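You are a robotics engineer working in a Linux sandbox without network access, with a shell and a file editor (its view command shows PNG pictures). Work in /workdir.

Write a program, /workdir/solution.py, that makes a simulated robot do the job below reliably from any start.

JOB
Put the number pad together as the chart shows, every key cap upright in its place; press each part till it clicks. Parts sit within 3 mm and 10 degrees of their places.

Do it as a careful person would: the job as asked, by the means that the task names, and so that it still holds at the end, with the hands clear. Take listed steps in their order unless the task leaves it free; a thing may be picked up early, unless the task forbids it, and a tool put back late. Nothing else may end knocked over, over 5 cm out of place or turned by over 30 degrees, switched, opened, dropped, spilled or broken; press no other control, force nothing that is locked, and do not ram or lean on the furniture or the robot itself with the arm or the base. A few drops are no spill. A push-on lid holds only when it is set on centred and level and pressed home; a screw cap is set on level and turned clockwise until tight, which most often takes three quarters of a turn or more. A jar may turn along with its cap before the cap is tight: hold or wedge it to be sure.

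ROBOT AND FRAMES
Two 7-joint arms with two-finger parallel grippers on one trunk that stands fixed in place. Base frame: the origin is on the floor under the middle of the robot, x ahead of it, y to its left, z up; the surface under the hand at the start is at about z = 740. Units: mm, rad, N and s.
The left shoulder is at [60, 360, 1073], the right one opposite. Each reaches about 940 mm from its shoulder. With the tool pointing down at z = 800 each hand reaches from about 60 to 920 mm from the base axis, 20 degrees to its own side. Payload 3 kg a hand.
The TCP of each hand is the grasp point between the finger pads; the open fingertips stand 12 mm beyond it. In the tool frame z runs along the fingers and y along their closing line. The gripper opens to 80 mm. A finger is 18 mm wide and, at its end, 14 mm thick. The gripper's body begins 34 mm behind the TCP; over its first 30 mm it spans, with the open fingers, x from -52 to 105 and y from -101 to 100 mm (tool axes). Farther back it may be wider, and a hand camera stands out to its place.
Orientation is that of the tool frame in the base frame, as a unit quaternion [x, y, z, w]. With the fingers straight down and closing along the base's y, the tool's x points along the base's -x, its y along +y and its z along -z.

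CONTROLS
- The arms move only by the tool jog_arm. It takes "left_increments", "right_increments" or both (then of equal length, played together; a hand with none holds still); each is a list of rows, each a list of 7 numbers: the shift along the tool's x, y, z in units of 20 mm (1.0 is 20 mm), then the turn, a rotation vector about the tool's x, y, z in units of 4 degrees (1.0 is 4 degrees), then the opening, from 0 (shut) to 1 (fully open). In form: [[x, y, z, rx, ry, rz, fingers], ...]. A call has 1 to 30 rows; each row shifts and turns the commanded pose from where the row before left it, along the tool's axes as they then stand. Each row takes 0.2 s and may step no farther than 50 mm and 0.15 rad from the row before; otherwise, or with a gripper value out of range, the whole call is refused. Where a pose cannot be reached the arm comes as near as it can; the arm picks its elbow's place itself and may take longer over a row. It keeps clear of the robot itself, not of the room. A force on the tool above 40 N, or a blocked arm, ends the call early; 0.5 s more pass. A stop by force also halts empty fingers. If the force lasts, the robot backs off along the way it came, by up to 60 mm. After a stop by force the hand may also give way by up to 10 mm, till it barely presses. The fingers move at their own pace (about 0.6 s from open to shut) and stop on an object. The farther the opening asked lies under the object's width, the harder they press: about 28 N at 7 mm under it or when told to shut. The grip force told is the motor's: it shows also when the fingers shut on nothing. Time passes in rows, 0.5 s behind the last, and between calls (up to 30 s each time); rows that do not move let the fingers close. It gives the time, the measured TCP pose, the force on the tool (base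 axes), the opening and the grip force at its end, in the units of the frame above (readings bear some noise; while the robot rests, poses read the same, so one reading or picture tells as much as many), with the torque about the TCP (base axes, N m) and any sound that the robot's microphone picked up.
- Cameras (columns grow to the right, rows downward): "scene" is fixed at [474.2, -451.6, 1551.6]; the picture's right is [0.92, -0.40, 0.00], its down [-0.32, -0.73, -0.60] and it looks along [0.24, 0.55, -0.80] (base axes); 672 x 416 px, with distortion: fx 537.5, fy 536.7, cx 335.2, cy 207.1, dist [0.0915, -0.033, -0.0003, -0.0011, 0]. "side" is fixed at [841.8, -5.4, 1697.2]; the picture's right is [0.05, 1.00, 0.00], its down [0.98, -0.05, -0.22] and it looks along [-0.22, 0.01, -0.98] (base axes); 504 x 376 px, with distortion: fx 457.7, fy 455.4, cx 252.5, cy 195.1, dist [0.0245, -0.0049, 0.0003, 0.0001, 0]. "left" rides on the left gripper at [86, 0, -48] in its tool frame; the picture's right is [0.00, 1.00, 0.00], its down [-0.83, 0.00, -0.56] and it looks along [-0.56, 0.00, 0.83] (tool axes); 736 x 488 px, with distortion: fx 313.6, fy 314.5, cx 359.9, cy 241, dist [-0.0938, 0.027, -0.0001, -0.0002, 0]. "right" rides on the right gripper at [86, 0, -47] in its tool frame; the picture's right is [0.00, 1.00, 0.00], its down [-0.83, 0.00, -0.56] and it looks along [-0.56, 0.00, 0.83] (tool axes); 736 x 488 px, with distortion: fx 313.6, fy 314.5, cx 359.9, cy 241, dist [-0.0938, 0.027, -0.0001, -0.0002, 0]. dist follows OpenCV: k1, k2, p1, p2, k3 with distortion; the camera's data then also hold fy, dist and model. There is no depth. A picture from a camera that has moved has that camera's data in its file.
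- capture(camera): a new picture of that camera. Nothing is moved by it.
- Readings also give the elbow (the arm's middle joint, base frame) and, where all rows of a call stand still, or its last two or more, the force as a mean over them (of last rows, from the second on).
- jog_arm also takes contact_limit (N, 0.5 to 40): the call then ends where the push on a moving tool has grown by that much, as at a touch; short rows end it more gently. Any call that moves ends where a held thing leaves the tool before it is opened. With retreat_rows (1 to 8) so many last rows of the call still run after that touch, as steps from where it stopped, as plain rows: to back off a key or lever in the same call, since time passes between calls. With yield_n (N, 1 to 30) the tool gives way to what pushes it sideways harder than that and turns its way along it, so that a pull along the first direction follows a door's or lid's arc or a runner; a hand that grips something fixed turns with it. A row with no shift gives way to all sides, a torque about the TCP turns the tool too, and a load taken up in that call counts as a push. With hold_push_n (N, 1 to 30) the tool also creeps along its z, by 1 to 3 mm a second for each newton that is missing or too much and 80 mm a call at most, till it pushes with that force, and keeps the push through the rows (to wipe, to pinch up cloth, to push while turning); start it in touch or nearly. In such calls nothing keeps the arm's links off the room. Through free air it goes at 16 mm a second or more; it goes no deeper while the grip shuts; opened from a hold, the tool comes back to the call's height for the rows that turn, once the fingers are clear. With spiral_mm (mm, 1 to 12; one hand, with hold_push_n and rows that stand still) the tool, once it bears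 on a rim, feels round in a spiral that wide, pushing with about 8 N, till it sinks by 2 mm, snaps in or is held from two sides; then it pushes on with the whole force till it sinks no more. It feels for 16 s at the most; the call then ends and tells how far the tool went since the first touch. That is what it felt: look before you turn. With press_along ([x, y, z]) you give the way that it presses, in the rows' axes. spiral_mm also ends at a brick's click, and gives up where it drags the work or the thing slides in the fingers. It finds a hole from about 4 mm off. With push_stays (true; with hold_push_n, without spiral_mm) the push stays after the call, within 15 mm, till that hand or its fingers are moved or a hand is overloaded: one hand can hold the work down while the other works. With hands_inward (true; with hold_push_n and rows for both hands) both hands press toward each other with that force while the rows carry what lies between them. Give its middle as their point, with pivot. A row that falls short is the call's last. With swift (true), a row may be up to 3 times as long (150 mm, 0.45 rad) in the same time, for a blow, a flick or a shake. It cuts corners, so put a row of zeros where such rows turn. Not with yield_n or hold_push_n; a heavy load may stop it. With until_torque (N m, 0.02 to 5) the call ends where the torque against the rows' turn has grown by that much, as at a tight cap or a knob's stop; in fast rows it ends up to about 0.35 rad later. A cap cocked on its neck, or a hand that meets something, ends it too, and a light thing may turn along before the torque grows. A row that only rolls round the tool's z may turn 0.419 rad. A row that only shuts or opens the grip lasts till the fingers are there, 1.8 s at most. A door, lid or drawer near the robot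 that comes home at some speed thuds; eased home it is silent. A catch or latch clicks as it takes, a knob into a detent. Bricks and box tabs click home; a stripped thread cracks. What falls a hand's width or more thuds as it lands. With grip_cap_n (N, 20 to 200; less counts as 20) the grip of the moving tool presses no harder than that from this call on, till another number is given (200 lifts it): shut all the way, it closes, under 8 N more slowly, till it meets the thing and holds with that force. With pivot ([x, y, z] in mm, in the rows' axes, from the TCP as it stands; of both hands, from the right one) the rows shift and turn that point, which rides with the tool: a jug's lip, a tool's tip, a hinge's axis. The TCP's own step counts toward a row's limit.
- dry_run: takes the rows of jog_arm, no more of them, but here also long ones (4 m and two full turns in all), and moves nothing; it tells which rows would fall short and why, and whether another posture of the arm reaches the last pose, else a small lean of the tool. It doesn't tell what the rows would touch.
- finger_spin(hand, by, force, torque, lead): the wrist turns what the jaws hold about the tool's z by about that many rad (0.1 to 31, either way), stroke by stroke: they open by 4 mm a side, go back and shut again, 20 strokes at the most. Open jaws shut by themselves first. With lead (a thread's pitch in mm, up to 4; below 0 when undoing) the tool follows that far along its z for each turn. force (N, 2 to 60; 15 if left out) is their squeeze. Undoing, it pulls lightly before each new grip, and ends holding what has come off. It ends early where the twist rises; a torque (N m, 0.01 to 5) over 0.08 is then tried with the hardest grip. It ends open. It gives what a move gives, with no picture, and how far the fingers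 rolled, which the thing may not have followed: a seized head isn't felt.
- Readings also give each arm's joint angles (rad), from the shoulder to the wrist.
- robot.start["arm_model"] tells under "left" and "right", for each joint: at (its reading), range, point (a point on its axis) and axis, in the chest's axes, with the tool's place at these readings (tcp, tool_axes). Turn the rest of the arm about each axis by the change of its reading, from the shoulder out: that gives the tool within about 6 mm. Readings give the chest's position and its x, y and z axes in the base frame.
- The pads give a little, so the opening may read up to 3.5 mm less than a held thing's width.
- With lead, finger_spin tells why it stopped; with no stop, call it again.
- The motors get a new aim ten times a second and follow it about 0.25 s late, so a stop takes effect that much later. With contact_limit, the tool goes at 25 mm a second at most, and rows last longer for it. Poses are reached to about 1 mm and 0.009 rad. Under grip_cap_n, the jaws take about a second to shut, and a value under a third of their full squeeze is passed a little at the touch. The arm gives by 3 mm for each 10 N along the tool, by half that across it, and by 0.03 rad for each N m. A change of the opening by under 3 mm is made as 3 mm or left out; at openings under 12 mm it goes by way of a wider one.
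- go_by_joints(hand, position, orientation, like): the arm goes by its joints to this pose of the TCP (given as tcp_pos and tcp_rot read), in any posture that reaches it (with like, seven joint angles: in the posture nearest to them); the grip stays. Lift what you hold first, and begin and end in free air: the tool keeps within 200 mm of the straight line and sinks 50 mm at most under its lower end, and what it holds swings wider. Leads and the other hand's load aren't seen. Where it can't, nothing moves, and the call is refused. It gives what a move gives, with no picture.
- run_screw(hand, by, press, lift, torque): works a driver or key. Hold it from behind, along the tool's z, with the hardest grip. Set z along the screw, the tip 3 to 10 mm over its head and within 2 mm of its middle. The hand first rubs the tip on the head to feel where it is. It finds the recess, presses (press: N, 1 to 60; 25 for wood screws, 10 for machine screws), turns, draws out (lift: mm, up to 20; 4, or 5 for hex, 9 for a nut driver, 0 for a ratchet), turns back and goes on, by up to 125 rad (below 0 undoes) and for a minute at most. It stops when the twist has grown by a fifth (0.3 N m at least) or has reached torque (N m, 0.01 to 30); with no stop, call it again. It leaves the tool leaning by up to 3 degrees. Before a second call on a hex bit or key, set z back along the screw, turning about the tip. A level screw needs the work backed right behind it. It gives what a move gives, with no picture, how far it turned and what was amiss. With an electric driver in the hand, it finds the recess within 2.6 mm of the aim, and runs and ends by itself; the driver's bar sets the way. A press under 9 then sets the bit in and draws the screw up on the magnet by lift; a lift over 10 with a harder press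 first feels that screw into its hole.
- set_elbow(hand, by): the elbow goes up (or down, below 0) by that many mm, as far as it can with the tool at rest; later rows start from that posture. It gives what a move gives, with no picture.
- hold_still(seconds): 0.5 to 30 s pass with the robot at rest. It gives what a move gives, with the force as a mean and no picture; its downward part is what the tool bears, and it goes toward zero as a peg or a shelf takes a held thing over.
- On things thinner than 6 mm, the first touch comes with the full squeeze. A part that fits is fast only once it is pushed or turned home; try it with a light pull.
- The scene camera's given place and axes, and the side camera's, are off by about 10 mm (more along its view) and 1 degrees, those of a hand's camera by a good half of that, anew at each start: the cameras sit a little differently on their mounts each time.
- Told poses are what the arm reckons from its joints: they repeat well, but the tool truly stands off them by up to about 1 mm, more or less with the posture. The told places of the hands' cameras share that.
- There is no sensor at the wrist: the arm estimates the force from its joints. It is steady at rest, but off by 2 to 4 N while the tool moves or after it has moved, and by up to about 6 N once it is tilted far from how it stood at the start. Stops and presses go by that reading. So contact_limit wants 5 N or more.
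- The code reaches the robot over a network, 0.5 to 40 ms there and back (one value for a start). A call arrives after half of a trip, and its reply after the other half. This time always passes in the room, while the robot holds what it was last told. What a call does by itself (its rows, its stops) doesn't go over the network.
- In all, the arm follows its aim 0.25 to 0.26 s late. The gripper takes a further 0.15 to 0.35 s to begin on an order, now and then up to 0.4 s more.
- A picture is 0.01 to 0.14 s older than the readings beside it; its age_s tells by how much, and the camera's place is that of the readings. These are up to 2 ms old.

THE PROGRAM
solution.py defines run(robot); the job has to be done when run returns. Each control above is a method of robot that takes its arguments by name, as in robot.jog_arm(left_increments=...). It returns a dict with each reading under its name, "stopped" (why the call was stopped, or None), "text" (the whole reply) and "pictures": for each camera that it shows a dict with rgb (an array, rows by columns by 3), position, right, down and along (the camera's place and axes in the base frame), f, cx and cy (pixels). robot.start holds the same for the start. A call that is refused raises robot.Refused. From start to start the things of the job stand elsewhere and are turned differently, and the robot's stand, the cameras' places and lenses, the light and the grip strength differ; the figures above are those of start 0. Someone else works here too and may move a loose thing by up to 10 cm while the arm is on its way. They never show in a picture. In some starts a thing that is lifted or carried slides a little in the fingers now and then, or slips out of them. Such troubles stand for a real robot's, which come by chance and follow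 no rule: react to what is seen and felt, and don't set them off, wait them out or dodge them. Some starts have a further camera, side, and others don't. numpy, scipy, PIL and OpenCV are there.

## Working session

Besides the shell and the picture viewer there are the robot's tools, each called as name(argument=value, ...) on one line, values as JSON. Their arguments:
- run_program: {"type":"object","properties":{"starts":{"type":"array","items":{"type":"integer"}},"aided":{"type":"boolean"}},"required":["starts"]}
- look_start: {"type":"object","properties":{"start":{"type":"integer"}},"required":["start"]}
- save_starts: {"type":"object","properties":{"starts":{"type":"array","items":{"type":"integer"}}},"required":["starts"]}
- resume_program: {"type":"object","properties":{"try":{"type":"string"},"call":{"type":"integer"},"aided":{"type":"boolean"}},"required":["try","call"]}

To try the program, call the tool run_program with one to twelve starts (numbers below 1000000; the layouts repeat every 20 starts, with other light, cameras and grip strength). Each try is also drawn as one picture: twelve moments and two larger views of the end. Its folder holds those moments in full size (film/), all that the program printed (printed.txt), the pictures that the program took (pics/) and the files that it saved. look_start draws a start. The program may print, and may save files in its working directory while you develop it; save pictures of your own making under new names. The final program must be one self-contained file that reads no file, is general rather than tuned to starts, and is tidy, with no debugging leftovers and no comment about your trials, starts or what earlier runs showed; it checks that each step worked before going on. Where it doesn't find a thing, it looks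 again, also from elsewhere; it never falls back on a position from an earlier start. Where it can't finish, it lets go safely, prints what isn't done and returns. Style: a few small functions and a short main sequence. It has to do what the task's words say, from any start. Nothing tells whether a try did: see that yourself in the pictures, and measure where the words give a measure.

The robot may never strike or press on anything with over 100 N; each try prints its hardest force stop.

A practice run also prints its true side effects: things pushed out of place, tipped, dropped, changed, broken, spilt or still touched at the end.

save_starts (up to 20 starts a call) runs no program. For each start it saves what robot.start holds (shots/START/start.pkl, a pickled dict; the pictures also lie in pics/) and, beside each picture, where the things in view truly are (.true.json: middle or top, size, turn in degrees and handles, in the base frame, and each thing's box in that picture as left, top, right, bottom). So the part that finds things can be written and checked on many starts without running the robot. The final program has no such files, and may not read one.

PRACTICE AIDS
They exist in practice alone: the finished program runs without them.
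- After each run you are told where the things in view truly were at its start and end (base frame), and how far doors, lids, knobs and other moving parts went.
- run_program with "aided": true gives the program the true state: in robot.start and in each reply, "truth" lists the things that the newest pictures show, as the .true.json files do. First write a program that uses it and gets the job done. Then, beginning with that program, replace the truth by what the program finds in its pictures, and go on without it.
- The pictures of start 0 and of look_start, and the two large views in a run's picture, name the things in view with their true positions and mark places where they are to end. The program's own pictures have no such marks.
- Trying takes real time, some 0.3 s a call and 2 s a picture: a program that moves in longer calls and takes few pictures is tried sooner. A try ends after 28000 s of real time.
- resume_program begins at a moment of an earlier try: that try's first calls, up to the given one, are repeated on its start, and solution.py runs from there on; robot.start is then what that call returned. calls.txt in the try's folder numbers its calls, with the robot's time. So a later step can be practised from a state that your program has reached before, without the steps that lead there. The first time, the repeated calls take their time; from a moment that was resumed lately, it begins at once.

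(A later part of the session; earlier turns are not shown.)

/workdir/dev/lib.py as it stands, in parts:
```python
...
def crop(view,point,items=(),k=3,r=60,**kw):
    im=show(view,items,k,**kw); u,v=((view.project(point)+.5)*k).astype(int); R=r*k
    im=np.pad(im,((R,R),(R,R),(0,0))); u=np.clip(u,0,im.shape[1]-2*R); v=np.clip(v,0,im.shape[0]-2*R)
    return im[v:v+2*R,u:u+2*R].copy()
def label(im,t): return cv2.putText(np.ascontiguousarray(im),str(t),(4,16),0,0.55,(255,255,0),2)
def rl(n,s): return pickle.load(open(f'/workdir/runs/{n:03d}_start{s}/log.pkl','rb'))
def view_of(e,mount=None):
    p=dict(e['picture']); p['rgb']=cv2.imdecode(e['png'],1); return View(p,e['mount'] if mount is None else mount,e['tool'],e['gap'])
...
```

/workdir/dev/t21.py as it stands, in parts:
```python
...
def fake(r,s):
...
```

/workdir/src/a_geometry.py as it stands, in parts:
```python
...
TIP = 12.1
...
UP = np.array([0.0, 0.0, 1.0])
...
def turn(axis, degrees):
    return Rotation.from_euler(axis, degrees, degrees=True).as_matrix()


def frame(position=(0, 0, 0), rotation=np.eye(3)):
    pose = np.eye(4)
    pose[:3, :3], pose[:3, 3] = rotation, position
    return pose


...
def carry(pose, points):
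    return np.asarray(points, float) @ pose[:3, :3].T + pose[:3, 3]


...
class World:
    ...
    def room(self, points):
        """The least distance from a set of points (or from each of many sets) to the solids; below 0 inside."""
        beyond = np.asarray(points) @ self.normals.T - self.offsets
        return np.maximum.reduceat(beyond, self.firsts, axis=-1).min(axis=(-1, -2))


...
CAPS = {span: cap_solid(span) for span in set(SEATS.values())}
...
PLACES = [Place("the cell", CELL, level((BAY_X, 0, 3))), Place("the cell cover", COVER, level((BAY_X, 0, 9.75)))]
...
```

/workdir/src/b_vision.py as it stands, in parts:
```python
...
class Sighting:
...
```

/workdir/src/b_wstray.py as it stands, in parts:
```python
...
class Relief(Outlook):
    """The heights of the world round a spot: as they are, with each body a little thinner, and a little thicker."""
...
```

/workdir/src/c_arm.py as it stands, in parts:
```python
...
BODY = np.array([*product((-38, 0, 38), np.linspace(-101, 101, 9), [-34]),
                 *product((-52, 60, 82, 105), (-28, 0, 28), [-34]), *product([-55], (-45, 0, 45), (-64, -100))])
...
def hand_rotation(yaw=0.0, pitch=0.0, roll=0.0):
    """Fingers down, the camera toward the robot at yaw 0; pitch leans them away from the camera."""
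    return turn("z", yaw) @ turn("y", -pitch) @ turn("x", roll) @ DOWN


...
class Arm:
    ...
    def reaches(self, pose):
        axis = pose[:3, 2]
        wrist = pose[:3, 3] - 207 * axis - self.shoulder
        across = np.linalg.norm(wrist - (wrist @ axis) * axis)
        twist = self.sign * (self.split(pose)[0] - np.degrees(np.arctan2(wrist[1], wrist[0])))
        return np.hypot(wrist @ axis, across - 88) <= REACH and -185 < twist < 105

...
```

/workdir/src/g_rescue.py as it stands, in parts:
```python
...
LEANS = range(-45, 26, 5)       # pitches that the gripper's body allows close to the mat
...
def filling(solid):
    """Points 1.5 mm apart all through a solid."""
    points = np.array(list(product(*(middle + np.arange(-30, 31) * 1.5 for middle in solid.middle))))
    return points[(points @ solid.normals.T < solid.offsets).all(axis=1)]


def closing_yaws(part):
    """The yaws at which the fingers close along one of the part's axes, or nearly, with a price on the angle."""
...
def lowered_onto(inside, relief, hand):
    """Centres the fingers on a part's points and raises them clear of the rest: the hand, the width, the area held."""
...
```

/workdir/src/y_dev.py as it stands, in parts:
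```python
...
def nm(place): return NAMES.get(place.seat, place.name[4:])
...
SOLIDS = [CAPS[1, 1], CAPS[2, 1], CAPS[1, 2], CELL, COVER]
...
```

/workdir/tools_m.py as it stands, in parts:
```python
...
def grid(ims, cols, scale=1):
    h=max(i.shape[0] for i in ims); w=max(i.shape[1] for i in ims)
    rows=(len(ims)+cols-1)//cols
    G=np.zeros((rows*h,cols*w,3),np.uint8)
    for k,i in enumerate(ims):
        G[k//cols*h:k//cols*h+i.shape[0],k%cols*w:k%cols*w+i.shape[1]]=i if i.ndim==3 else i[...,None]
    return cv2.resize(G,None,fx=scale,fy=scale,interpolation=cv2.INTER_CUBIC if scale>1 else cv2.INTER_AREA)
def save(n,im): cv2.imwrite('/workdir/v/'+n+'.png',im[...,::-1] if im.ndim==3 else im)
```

```bash
cd /workdir && awk '/picture 125/,/picture 127/' runs/021_start2/trace.txt | cut -c1-260; echo ......; awk '/picture 26 /,/picture 36/' runs/021_start2/trace.txt | cut -c1-220
```

```text
   # picture 125 hunt
EVENT Num locate at [772. 141.] 0 [821.91 114.9  759.23 -65.17  98.91] 0.88
EVENT Num rescue left price 38 w 16 from [819. 114. 765.] [ 25.  -0. -10.] to [785. 208. 766.] [-90.   0.  40.] tilt 48.91
   . l [819.0, 114.1, 830.5] [ 25.   0. -10.] err [-0.   0.5  0.3] F [1.0, 0.0, 1.3] gap 23.9 0.0 t 712.1 
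   . l [819.4, 113.4, 795.2] [ 25.  -0. -10.] err [ 0.4 -0.2  0.1] F [1.1, 2.0, 0.5] gap 23.9 0.0 t 713.0 
   . l [818.9, 113.2, 781.9] [ 25.   0. -10.] err [-0.1 -0.4 -0.2] F [0.9, -0.2, 0.2] gap 23.9 0.0 t 713.9 
   . l [818.3, 114.0, 768.7] [ 25.   0. -10.] err [-0.7  0.4 -0.4] F [2.0, -0.8, 1.5] gap 23.9 0.1 t 715.2 
   . l [819.3, 113.1, 765.0] [ 25.  -0. -10.] err [ 0.3 -0.5 -0.1] F [1.8, -0.1, 1.2] gap 23.9 0.0 t 716.1 
   . l [819.5, 113.4, 765.1] [ 25.  -0. -10.] err  F [1.7, -0.8, -0.4] gap 17.3 17.5 t 718.2 
   . l [819.5, 113.4, 765.1] [ 25.  -0. -10.] err  F [1.6, -0.8, -0.4] gap 17.3 17.4 t 719.1 
   # picture 126 rescue grip
   . l [819.7, 113.7, 831.1] [25. -0. -9.] err [ 0.7  0.1 -0.7] F [1.2, -1.6, 0.2] gap 17.3 17.1 t 720.0 
   . l [806.0, 148.7, 832.5] [-17.   0.   8.] err [ 20.7 -59.4   0.7] F [1.9, -1.5, 1.4] gap 17.3 17.1 t 722.0 
EVENT Num elbow
   . l [791.0, 163.9, 844.9] [-29.   0.  14.] err [  5.7 -44.2  13.1] F [-0.4, -0.4, 0.1] gap 17.3 17.2 t 724.5 
EVENT Num elbow
EVENT Num put back
   . l [818.5, 113.4, 809.8] [ 25.   0. -10.] err [-0.5 -0.2 -0.8] F [1.2, 0.4, 0.4] gap 17.3 17.5 t 728.2 
   . l [818.9, 113.2, 782.6] [ 25.  -0. -10.] err [-0.1 -0.4  0.5] F [0.9, 0.0, -0.5] gap 17.3 17.5 t 729.1 
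   . l [818.8, 113.6, 764.7] [ 25.   0. -10.] err [-0.2  0.   5.6] F [1.7, 1.1, 2.8] gap 17.3 16.8 t 731.7 stopped in row 11 (left hand): the force on the tool changed by as much as was asked; the commanded pose now lies on the row's line, as far along as the 
   . l [818.8, 113.6, 764.7] [ 25.   0. -10.] err  F [1.6, 1.0, 2.5] gap 23.2 0.2 t 733.4 
   . l [819.2, 113.6, 809.4] [ 25.   0. -10.] err [0.4 0.  0.6] F [0.3, -2.0, 0.9] gap 23.2 0.1 t 734.7 
   . l [819.2, 113.6, 809.4] [ 25.   0. -10.] err  F [0.2, -2.0, 0.7] gap 28.3 0.0 t 736.4 
   . l [819.2, 113.6, 809.3] [ 25.   0. -10.] err [0.4 0.  0.5] F [0.3, -2.0, 0.7] gap 28.3 0.1 t 737.1 
EVENT Num TROUBLE the left hand did not get to [785. 208. 832.]
   . l [799.3, 52.0, 844.2] [25. -4.  0.] err [0.3 0.4 0.1] F [0.1, 0.3, -0.5] gap 0.0 11.7 t 738.5 
   . l [799.4, 52.0, 844.2] [25. -4.  0.] err  F [0.0, 0.3, -0.4] gap 0.0 11.3 t 739.4 
   # picture 127 landed
......
   # picture 26 landed
warmth [ 1.55  1.53 -0.28 -0.12 -0.02 -0.03]
   . l [806.0, -1.3, 801.7] [-90.  11. -11.] err [0.1 0.5 0. ] F [1.1, -0.5, 0.9] gap 0.0 15.1 t 118.3 
   . l [805.6, -1.9, 792.9] [-90.  11. -11.] err [-0.3 -0.1  0.2] F [1.8, -1.0, -0.1] gap 0.0 15.7 t 119.6 
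   . l [805.8, -1.8, 788.0] [-90.  11. -11.] err [-0.1 -0.  26.3] F [2.0, -0.5, 2.9] gap 0.0 15.4 t 121.7 stopped in row 8 (left hand): the force on the tool changed by as much as was asked; the commanded pose now lies o
press 9 [-0.12 -0.04  4.3 ] False lean 11
   . l [808.0, -2.3, 783.7] [-90.  11. -11.] err [ 2.1 -0.5 22. ] F [0.0, -1.5, 2.0] gap 0.0 15.9 t 125.2 stopped in row 15 (left hand): the force on the tool changed by as much as was asked; the commanded pose now lies 
press 18 [ 2.08 -0.54  0.  ] True lean 11
   . l [808.6, -2.0, 811.5] [-90.  11. -11.] err [ 0.6  0.3 -1.3] F [1.5, -0.7, -0.3] gap 0.0 15.8 t 126.1 
OK cell 126.1
plan cell cover right price 37.4 hand [ -0.   -47.79  15.38] [ -0.   0. -10.   0.] [ 90.   0. -10.   0.] body 32.3
EVENT cell cover rescue right price 76 w 26 from [ 847. -125.  769.] [ 94. -10.  -0.] to [ 734. -264.  773.] [ -0. -10.  -5.] tilt 5.0
   . l [808.0, -1.8, 825.0] [-90.  11. -11.] err [ 0.   0.5 -1.1] F [1.0, -1.1, -0.6] gap 0.0 15.6 t 139.6 
   . l [499.3, 339.6, 979.0] [ 0. -0. -0.] err [-0.7 -0.4 -1. ] F [0.9, -1.8, 1.3] gap 0.0 15.2 t 142.9 
   . r [846.5, -125.9, 836.2] [94. -9. -0.] err [-0.3 -0.5 -1.1] F [-0.1, 0.4, -1.6] gap 31.9 0.1 t 146.2 
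   . r [846.0, -125.0, 797.3] [ 94. -10.  -0.] err [-0.8  0.4 -1.4] F [1.1, 0.4, 0.3] gap 31.9 0.1 t 147.1 
   . r [846.7, -125.3, 786.5] [ 94. -10.   0.] err [-0.1  0.1  0.8] F [1.5, 0.8, -0.3] gap 31.9 0.0 t 148.0 
   . r [847.2, -125.8, 772.8] [ 94. -10.  -0.] err [ 0.4 -0.4  0.1] F [1.0, 0.7, 0.1] gap 31.9 0.1 t 149.3 
   . r [847.3, -125.2, 769.5] [ 94. -10.   0.] err [0.5 0.2 0.8] F [0.6, 0.2, -0.5] gap 31.9 0.1 t 150.4 
   . r [847.0, -125.4, 768.8] [ 94. -10.   0.] err  F [1.0, 0.6, -0.7] gap 26.6 18.5 t 152.3 
   . r [847.0, -125.4, 768.8] [ 94. -10.   0.] err  F [1.0, 0.7, -0.6] gap 26.6 18.7 t 153.2 
   # picture 27 rescue grip
   . r [845.9, -125.1, 832.6] [ 94. -10.   0.] err [-0.9  0.3 -0.8] F [0.5, 1.3, -1.0] gap 26.6 18.6 t 154.3 
   . r [734.2, -264.4, 833.2] [ -0. -10.  -5.] err [ 0.4  0.  -0.2] F [1.1, 0.8, -0.3] gap 26.6 19.2 t 157.6 
   . r [733.2, -264.6, 790.1] [  0. -10.  -5.] err [-0.6 -0.2 -0.3] F [0.3, 0.9, 0.9] gap 26.6 19.2 t 158.6 
   . r [735.5, -265.4, 769.2] [ -0. -10.  -5.] err [ 1.7 -1.   1.8] F [1.0, 0.0, 2.9] gap 26.6 18.2 t 161.4 
   . r [734.2, -265.0, 767.7] [ -0. -10.  -5.] err  F [0.3, 1.6, 1.9] gap 32.6 0.1 t 163.0 
   . r [735.0, -265.3, 809.0] [ -0. -10.  -5.] err [ 1.2 -0.9  0.9] F [1.4, -0.1, -1.5] gap 32.6 0.0 t 164.3 
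   . r [734.7, -265.5, 818.1] [ -0. -10.  -5.] err [ 0.9 -1.1  0.3] F [0.7, 0.4, -1.2] gap 32.6 0.0 t 165.1 
   . r [702.0, -159.9, 835.0] [ 0.  0. -0.] err [-0.1  0.3  0.5] F [0.8, 0.2, -1.3] gap 79.7 0.1 t 166.6 
   . r [702.0, -160.3, 834.7] [ 0.  0. -0.] err  F [0.7, 0.2, -1.3] gap 79.7 0.0 t 167.5 
   # picture 28 survey
   . r [757.1, -159.9, 834.7] [-0.  0. -0.] err [0.  0.3 0.2] F [0.3, 0.0, -1.1] gap 79.7 0.0 t 170.1 
   . r [757.0, -159.9, 834.7] [-0.  0. -0.] err  F [0.2, 0.0, -1.2] gap 79.7 0.0 t 171.0 
   # picture 29 survey
   . r [817.4, -159.9, 834.3] [-0. -0.  0.] err [ 0.3  0.2 -0.2] F [0.4, 1.3, -1.1] gap 79.7 0.0 t 173.5 
   . r [817.2, -159.8, 834.2] [-0. -0.  0.] err  F [0.5, 1.3, -1.3] gap 79.7 0.0 t 174.4 
   # picture 30 survey
   . r [865.7, -171.5, 837.3] [ 0.  8. -8.] err [-0.1 -0.5  0.6] F [-0.3, -0.3, -1.3] gap 79.7 0.0 t 176.1 
   . r [865.6, -171.3, 837.2] [ 0.  8. -8.] err  F [-0.1, -0.3, -1.5] gap 79.7 0.0 t 177.1 
   # picture 31 survey
plan cell cover right price 40.4 hand [ -0.   -47.79  15.38] [179.05   0.   -10.     0.  ] [ 90.   0. -10.   0.] body 20.3
   . r [773.5, -266.8, 816.6] [179.  -0. -10.] err [0. 0. 0.] F [1.5, 0.6, -0.2] gap 34.7 0.0 t 183.5 
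   . r [773.9, -266.9, 811.5] [179.  -0. -10.] err [ 0.4 -0.1  0.1] F [2.0, -0.3, -0.4] gap 34.7 0.0 t 184.4 
   . r [773.9, -267.0, 811.5] [179.  -0. -10.] err  F [2.1, -0.3, -0.6] gap 34.7 0.1 t 185.3 
   # picture 32 over cell cover
seen [ 726.3  -266.49  750.     89.13    0.  ] 0.45 
   . r [773.9, -267.3, 782.0] [179.  -0. -10.] err [-0.2 -0.1 -0.4] F [0.6, 0.3, -0.8] gap 34.7 0.1 t 187.6 
   . r [773.9, -267.0, 770.0] [179.  -0. -10.] err [-0.2  0.2  0.6] F [0.7, 0.6, -0.3] gap 34.7 0.0 t 188.9 
   . r [774.0, -268.0, 765.0] [179.  -0. -10.] err [-0.1 -0.8 -0.4] F [1.4, 0.7, -0.4] gap 34.7 0.2 t 190.0 
   . r [774.0, -267.9, 765.1] [179.  -0. -10.] err  F [1.5, 0.6, -0.3] gap 26.6 19.0 t 192.1 
   . r [774.0, -267.9, 765.1] [179.  -0. -10.] err  F [1.4, 0.6, -0.3] gap 26.6 19.5 t 193.0 
   # picture 33 grip
grip [-0.33  3.9   0.    0.    0.  ] 0.48 gap 26.6
   . r [774.0, -267.9, 765.1] [179.  -0. -10.] err  F [1.3, 0.7, -0.3] gap 32.6 0.0 t 194.8 
   . r [774.0, -267.9, 807.7] [179.  -0. -10.] err [-0.1 -0.7 -0.4] F [1.2, 1.4, -0.8] gap 32.6 0.0 t 196.1 
EVENT cell cover TROUBLE it does not stand square in the fingers
   . r [768.0, 27.9, 830.4] [135.  -4.   0.] err [ 0.   0.8 -1. ] F [0.4, -0.1, -0.8] gap 0.0 19.7 t 198.7 
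   . r [768.0, 27.9, 830.5] [135.  -4.   0.] err  F [0.5, -0.5, -0.6] gap 0.0 19.2 t 199.7 
   # picture 34 landed
cover [ 0.09 -0.75  0.    0.11  0.  ] 0.48484848484848486 [1.44 1.05 1.47]
   . r [795.3, 32.8, 835.1] [75. -8. -8.] err [ 0.4 -0.3 -0.3] F [1.2, -0.2, -0.9] gap 0.0 19.1 t 202.2 
   . r [795.2, 32.9, 835.0] [75. -8. -8.] err  F [1.5, -0.3, -0.7] gap 0.0 19.7 t 203.1 
   # picture 35 landed
cover [-2.1  -1.54  0.    0.22  0.  ] 0.36419753086419754 [1.47 1.43 0.45]
   . r [701.6, -160.0, 835.2] [-0. -0.  0.] err [-0.5  0.2  0.7] F [1.1, 0.2, 0.0] gap 79.9 0.0 t 206.1 
   . r [701.4, -159.9, 835.1] [-0. -0.  0.] err  F [1.0, 0.3, 0.0] gap 79.9 0.0 t 207.0 
   # picture 36 survey
```

View /workdir/runs/021_start2/film.png

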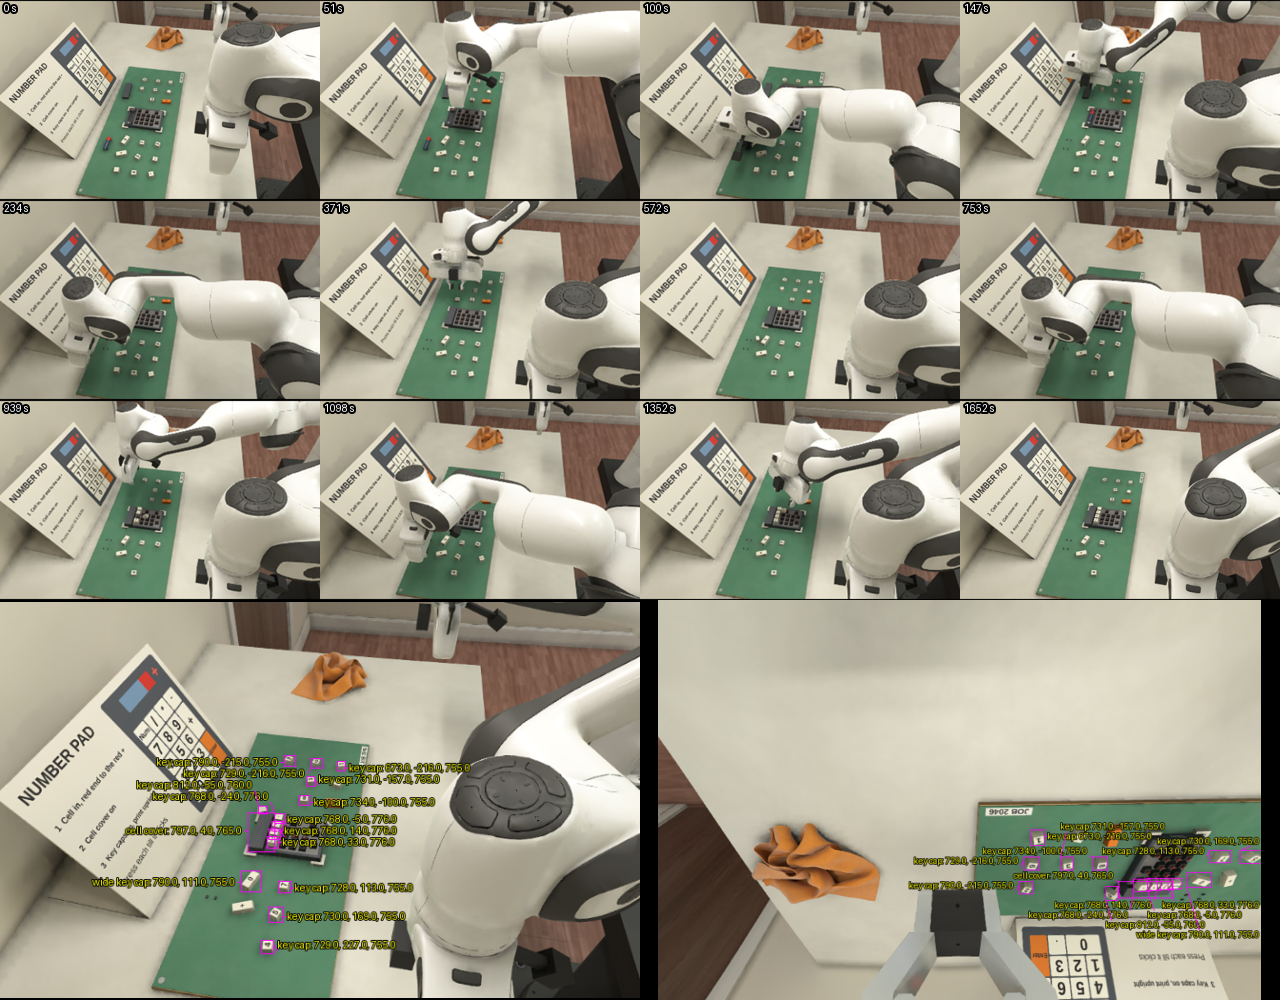

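```bash
cd /workdir && for p in 214 231 248; do awk "/picture $p /,/picture $((p+2)) /" runs/021_start2/trace.txt | cut -c1-250; echo ......; done
cd dev && cat > t30.py <<'E'
from lib import *
L=rl(21,2); ims=[]
for i in (210,212,215,227,229,232,244,246,249):
    v=view_of(L[i]); ims.append(label(crop(v,np.array([749,-19,776.]),k=4,r=50,tint=False),f"{i} {L[i]['tag']}"))
save('t30',grid(ims,3))
E
python t30.py; cat ../tools_m.py
```

```text
   # picture 214 hunt
EVENT 9 locate at [750. -20.] 0 [749.24 -18.48 770.77 -86.15  20.1 ] 0.95
EVENT 9 rescue right price 35 w 18 from [748. -19. 787.] [ 4. -0. -0.] to [791. -99. 768.] [ 45.   0. -10.] tilt 11.26
   . r [747.8, -19.5, 830.2] [ 4. -0.  0.] err [-0.1 -0.3  1.1] F [1.2, -1.1, 0.1] gap 23.9 0.0 t 1218.2 
   . r [748.3, -19.3, 816.8] [ 4. -0.  0.] err [ 0.4 -0.1 -0.4] F [0.4, -0.3, 1.0] gap 23.9 0.0 t 1218.9 
   . r [748.4, -18.6, 804.0] [ 4. -0.  0.] err [ 0.5  0.6 -0.2] F [1.0, -0.4, 0.0] gap 23.9 0.0 t 1219.8 
   . r [747.6, -19.3, 791.0] [ 4.  0. -0.] err [-0.3 -0.1 -0.2] F [0.5, -0.7, 0.5] gap 23.9 0.1 t 1221.1 
   . r [747.5, -18.9, 787.5] [ 4.  0. -0.] err [-0.4  0.3  0.3] F [0.2, 0.3, 0.5] gap 23.9 0.0 t 1222.0 
   . r [748.2, -18.9, 790.0] [ 4. -0. -0.] err  F [0.3, -0.3, 4.8] gap 14.2 15.6 t 1224.3 
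   . r [748.2, -18.9, 790.0] [ 4. -0. -0.] err  F [0.4, -0.3, 4.8] gap 14.2 15.8 t 1225.2 
   # picture 215 rescue grip
   . r [747.5, -19.6, 823.4] [ 4. -0. -0.] err [-0.4 -0.4 -6.1] F [0.8, 0.8, 0.7] gap 0.0 19.6 t 1226.1 stopped in row 2 (right hand): the held thing left the tool; the commanded pose is now the measured one
   . r [747.4, -19.1, 823.7] [ 4. -0. -0.] err  F [0.4, 0.4, 0.7] gap 5.9 0.0 t 1227.8 
   . r [747.4, -19.1, 823.7] [ 4. -0. -0.] err [-0.1  0.5  0.3] F [0.6, 0.4, 0.8] gap 5.9 0.0 t 1228.5 
EVENT 9 TROUBLE it slipped out of the fingers
   . r [779.9, -2.1, 846.0] [ 4.  0. -4.] err [0.1 0.4 0.1] F [-0.4, 0.7, 0.5] gap 0.0 5.1 t 1229.6 
   . r [779.6, -3.4, 845.9] [ 4. -0. -4.] err  F [-0.5, 0.0, 0.1] gap 0.0 4.3 t 1230.5 
   # picture 216 landed
......
   # picture 231 hunt
EVENT 9 locate at [748. -20.] 0 [ 749.69  -18.77  770.74 -173.24   14.15] 0.96
EVENT 9 rescue right price 40 w 18 from [748. -20. 787.] [ 5. -0. -0.] to [793. -97. 770.] [45.  0.  0.] tilt 14.15
   . r [747.6, -20.2, 828.9] [ 5. -0.  0.] err [ 0.1 -0.3  0.1] F [1.0, -1.7, -0.4] gap 23.4 0.2 t 1296.9 
   . r [747.2, -19.3, 817.5] [ 5. -0. -0.] err [-0.3  0.6  0.3] F [0.7, -0.5, 0.2] gap 23.4 0.0 t 1297.8 
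   . r [747.4, -20.2, 803.7] [ 5. -0. -0.] err [-0.1 -0.3 -0.5] F [0.0, 0.0, 1.3] gap 23.4 0.0 t 1298.7 
   . r [747.0, -19.3, 791.0] [ 5. -0.  0.] err [-0.5  0.6 -0.2] F [0.5, -0.2, 1.4] gap 23.4 0.2 t 1300.0 
   . r [748.3, -19.5, 787.6] [ 5.  0. -0.] err [0.8 0.4 0.4] F [0.4, -0.5, 1.3] gap 23.4 0.0 t 1300.9 
   . r [748.6, -19.6, 791.4] [ 5.  0. -0.] err  F [1.7, -1.0, 5.6] gap 13.9 18.3 t 1302.8 
   . r [748.6, -19.6, 791.4] [ 5.  1. -0.] err  F [1.6, -1.1, 5.4] gap 13.9 18.5 t 1303.7 
   # picture 232 rescue grip
   . r [747.8, -20.7, 819.0] [ 5.  0. -0.] err [ 0.3 -0.8 -9.4] F [0.2, 1.3, 1.4] gap 0.0 2.3 t 1304.6 stopped in row 2 (right hand): the held thing left the tool; the commanded pose is now the measured one
   . r [747.6, -20.6, 819.2] [ 5.  0. -0.] err  F [0.8, 0.8, 1.4] gap 5.9 0.0 t 1306.3 
   . r [747.6, -20.6, 819.2] [ 5.  0. -0.] err [-0.2  0.1  0.2] F [0.6, 0.7, 1.4] gap 5.9 0.2 t 1307.0 
EVENT 9 TROUBLE it slipped out of the fingers
   . r [780.4, -1.8, 845.3] [ 5. -0. -4.] err [ 0.6  0.1 -0.6] F [0.6, -0.5, 1.6] gap 0.0 5.2 t 1308.1 
   . r [780.3, -1.6, 845.4] [ 5. -0. -4.] err  F [0.6, -0.4, 1.5] gap 0.0 5.3 t 1309.0 
   # picture 233 landed
......
   # picture 248 hunt
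EVENT 9 locate at [748. -21.] 0 [ 750.1   -19.61  771.14 -175.14   13.4 ] 0.96
EVENT 9 rescue right price 38 w 18 from [748. -21. 787.] [ 4. -0. -0.] to [793. -97. 769.] [45.  0.  0.] tilt 13.4
   . r [748.0, -20.7, 830.1] [ 4. -0.  0.] err [0.3 0.1 1.1] F [2.0, 0.0, -0.4] gap 23.6 0.1 t 1375.9 
   . r [747.5, -20.8, 817.2] [ 4. -0.  0.] err [-0.2  0.  -0. ] F [0.1, 0.0, -0.5] gap 23.6 0.0 t 1376.8 
   . r [747.7, -21.3, 804.3] [ 4.  0. -0.] err [ 0.  -0.5  0.1] F [1.4, 0.1, 0.9] gap 23.6 0.2 t 1377.7 
   . r [747.7, -21.1, 790.6] [ 4. -0.  0.] err [ 0.  -0.3 -0.6] F [-0.4, 0.2, 0.7] gap 23.6 0.1 t 1379.0 
   . r [747.9, -20.5, 787.2] [4. 0. 0.] err [ 0.2  0.3 -0. ] F [-0.2, 0.4, 0.5] gap 23.6 0.1 t 1379.9 
   . r [747.6, -20.3, 787.3] [ 4.  0. -0.] err  F [-0.6, 0.9, 1.2] gap 16.0 18.2 t 1382.0 
   . r [747.6, -20.4, 787.3] [ 4.  0. -0.] err  F [-0.7, 1.0, 1.3] gap 16.0 18.6 t 1382.9 
   # picture 249 rescue grip
   . r [747.8, -20.6, 828.3] [ 4.  0. -0.] err [ 0.1  0.2 -0. ] F [1.4, 1.4, -0.3] gap 16.0 18.8 t 1383.8 
   . r [780.2, -75.2, 828.5] [33.  0.  0.] err [-12.4  22.    0.2] F [1.5, -0.1, 0.9] gap 0.0 19.1 t 1385.4 stopped in row 5 (right hand): the held thing left the tool; the commanded pose is now the measured one
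   . r [780.0, -75.4, 828.4] [33. -0.  0.] err  F [1.3, 0.9, 0.5] gap 5.9 0.1 t 1386.9 
   . r [780.0, -75.4, 828.3] [33. -0.  0.] err [-0.2 -0.2 -0.2] F [1.1, 0.9, 0.4] gap 5.9 0.0 t 1387.6 
EVENT 9 TROUBLE it slipped out of the fingers
   . r [775.3, 12.8, 846.4] [33.  0. -4.] err [0.5 0.3 0.5] F [0.3, -0.2, -0.1] gap 0.0 5.1 t 1389.1 
   . r [775.1, 12.8, 846.3] [33.  0. -4.] err  F [0.3, -0.1, -0.2] gap 0.0 4.8 t 1390.0 
   # picture 250 landed
......
import pickle, numpy as np, cv2, json
def load(s): return pickle.load(open(f'/workdir/shots/{s}/start.pkl','rb'))
def grid(ims, cols, scale=1):
    h=max(i.shape[0] for i in ims); w=max(i.shape[1] for i in ims)
    rows=(len(ims)+cols-1)//cols
    G=np.zeros((rows*h,cols*w,3),np.uint8)
    for k,i in enumerate(ims):
        G[k//cols*h:k//cols*h+i.shape[0],k%cols*w:k%cols*w+i.shape[1]]=i if i.ndim==3 else i[...,None]
    return cv2.resize(G,None,fx=scale,fy=scale,interpolation=cv2.INTER_CUBIC if scale>1 else cv2.INTER_AREA)
def save(n,im): cv2.imwrite('/workdir/v/'+n+'.png',im[...,::-1] if im.ndim==3 else im)
```

View /workdir/v/t30.png

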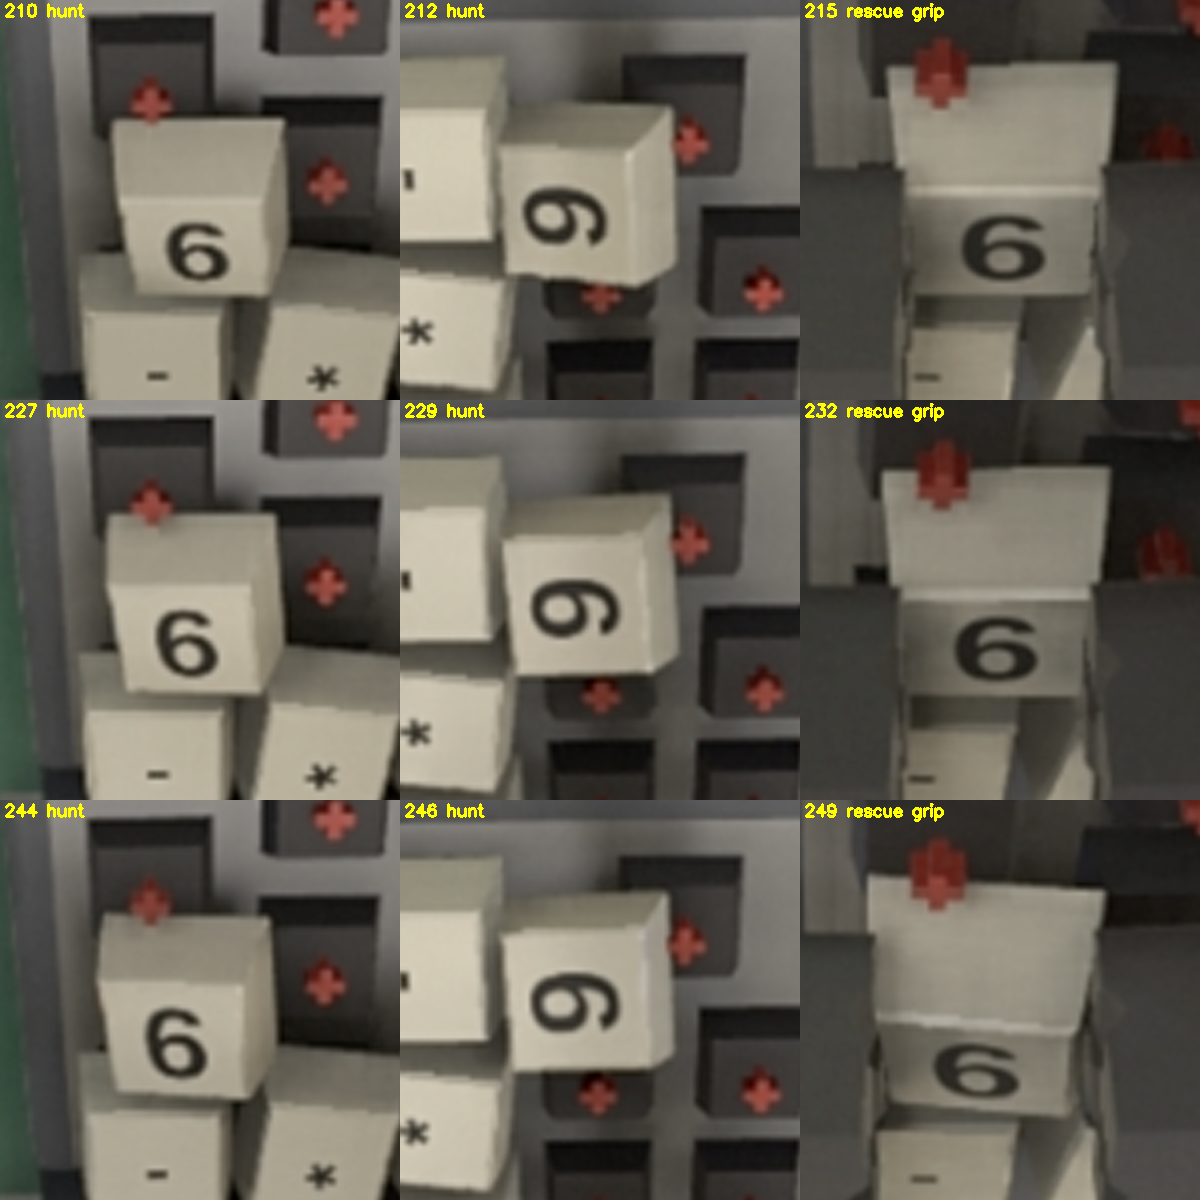

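```bash
cd /workdir && grep -n -m3 "" runs/021_start2/calls.txt | cut -c1-200; wc -l runs/021_start2/calls.txt; awk '$0 ~ /121[5-8]\.|146[0-9]\./' runs/021_start2/calls.txt | cut -c1-140 | head -20; python -c "import mujoco" 2>&1 | tail -1
cd dev && cat > t31.py <<'E'
from t21 import *
b,L=fake(21,2); e=L[265]; pose=e['found'][0][1]
ims=[label(crop(view_of(L[i]),carry(pose,[0,0,5]),[(CAPS[1,1],pose)],k=4,r=50,tint=False),i) for i in range(260,266)]
save('t31',grid(ims,3))
b.filled=[p for p in PLACES if nm(p) in e['filled']]
b.loose=[Sighting(SOLIDS[k],p,1) for k,p in e['loose']]
part=Sighting(CAPS[1,1],pose,1); b.strays=[part]
print(pose, b.arms[0].pad, e['t'])
print(list(closing_yaws(part)))
solid, world = part.solid, b.world(b.busy.pad, part)
middle, inside = carry(part.pose, solid.middle), carry(part.pose, filling(solid))
relief = Relief(middle, world)
out=[]
for (yaw,sp),pitch in product(closing_yaws(part),LEANS):
  rotation=hand_rotation(yaw,pitch,0)
  for slide in (0,3,-3,6,-6):
    aim = middle + turn("z", yaw)[:, 0] * slide - 3 * UP
    hand, width, bite = lowered_onto(inside, relief, frame(aim - (TIP - 5) * rotation[:, 2], rotation))
    out.append((round(bite),round(yaw),pitch,slide,round(width),round(world.room(carry(hand,BODY))),[a.reaches(hand) for a in b.arms]))
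for o in sorted(out)[::-1][:12]: print(o)
E
python t31.py
```

```text
1:1 1.2 s jog_arm
2:2 3.9 s jog_arm
3:3 4.8 s jog_arm
1237 runs/021_start2/calls.txt
897 1218.2 s jog_arm
898 1218.9 s jog_arm
1087 1461.0 s jog_arm
1088 1461.9 s jog_arm
1089 1461.9 s capture
1090 1464.2 s jog_arm
1091 1465.1 s jog_arm
1092 1465.1 s capture
1093 1467.2 s jog_arm
1094 1468.1 s jog_arm
1095 1468.1 s capture
1096 1469.6 s jog_arm
[[  0.21   0.94   0.27 810.06]
 [ -0.57   0.35  -0.75 -51.5 ]
 [ -0.8    0.01   0.61 756.45]
 [  0.     0.     0.     1.  ]] [[  1.    -0.     0.   729.58]
 [  0.     1.     0.     4.85]
 [  0.     0.     1.   750.  ]
 [  0.     0.     0.     1.  ]] 1444.2
[(np.float64(-69.69224826070491), np.float64(0.12629375649442215)), (np.float64(-84.69224826070491), np.float64(12.754031756953834)), (np.float64(-54.692248260704915), np.float64(12.754031756953804)), (np.float64(110.30775173929509), np.float64(0.12629375649442215)), (np.float64(95.30775173929509), np.float64(12.754031756953834)), (np.float64(125.30775173929509), np.float64(12.754031756953834)), (np.float64(-159.9267695884305), np.float64(56.483301440261606)), (np.float64(-174.9267695884305), np.float64(63.25051784563633)), (np.float64(-144.9267695884305), np.float64(63.25051784563633)), (np.float64(20.07323041156951), np.float64(56.483301440261606)), (np.float64(5.0732304115695115), np.float64(63.25051784563635)), (np.float64(35.07323041156951), np.float64(63.25051784563633))]
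(166, 110, -15, -3, 16, 2, [np.False_, np.False_])
(166, -70, 15, 3, 16, 0, [np.False_, np.False_])
(164, 110, -20, -3, 16, -3, [np.False_, np.False_])
(164, -70, 20, 3, 16, -3, [np.False_, np.False_])
(161, -70, -30, 0, 16, 4, [np.False_, np.False_])
(161, -70, -35, 0, 16, 1, [np.False_, np.False_])
(161, -70, -45, 0, 16, -4, [np.False_, np.False_])
(160, 110, -25, -3, 16, -2, [np.False_, np.False_])
(160, -70, 25, 3, 16, -2, [np.False_, np.False_])
(159, -70, -40, 0, 16, -2, [np.False_, np.False_])
(157, 110, -30, -3, 16, -1, [np.False_, np.False_])
(157, 110, -45, -3, 16, -3, [np.False_, np.False_])
```

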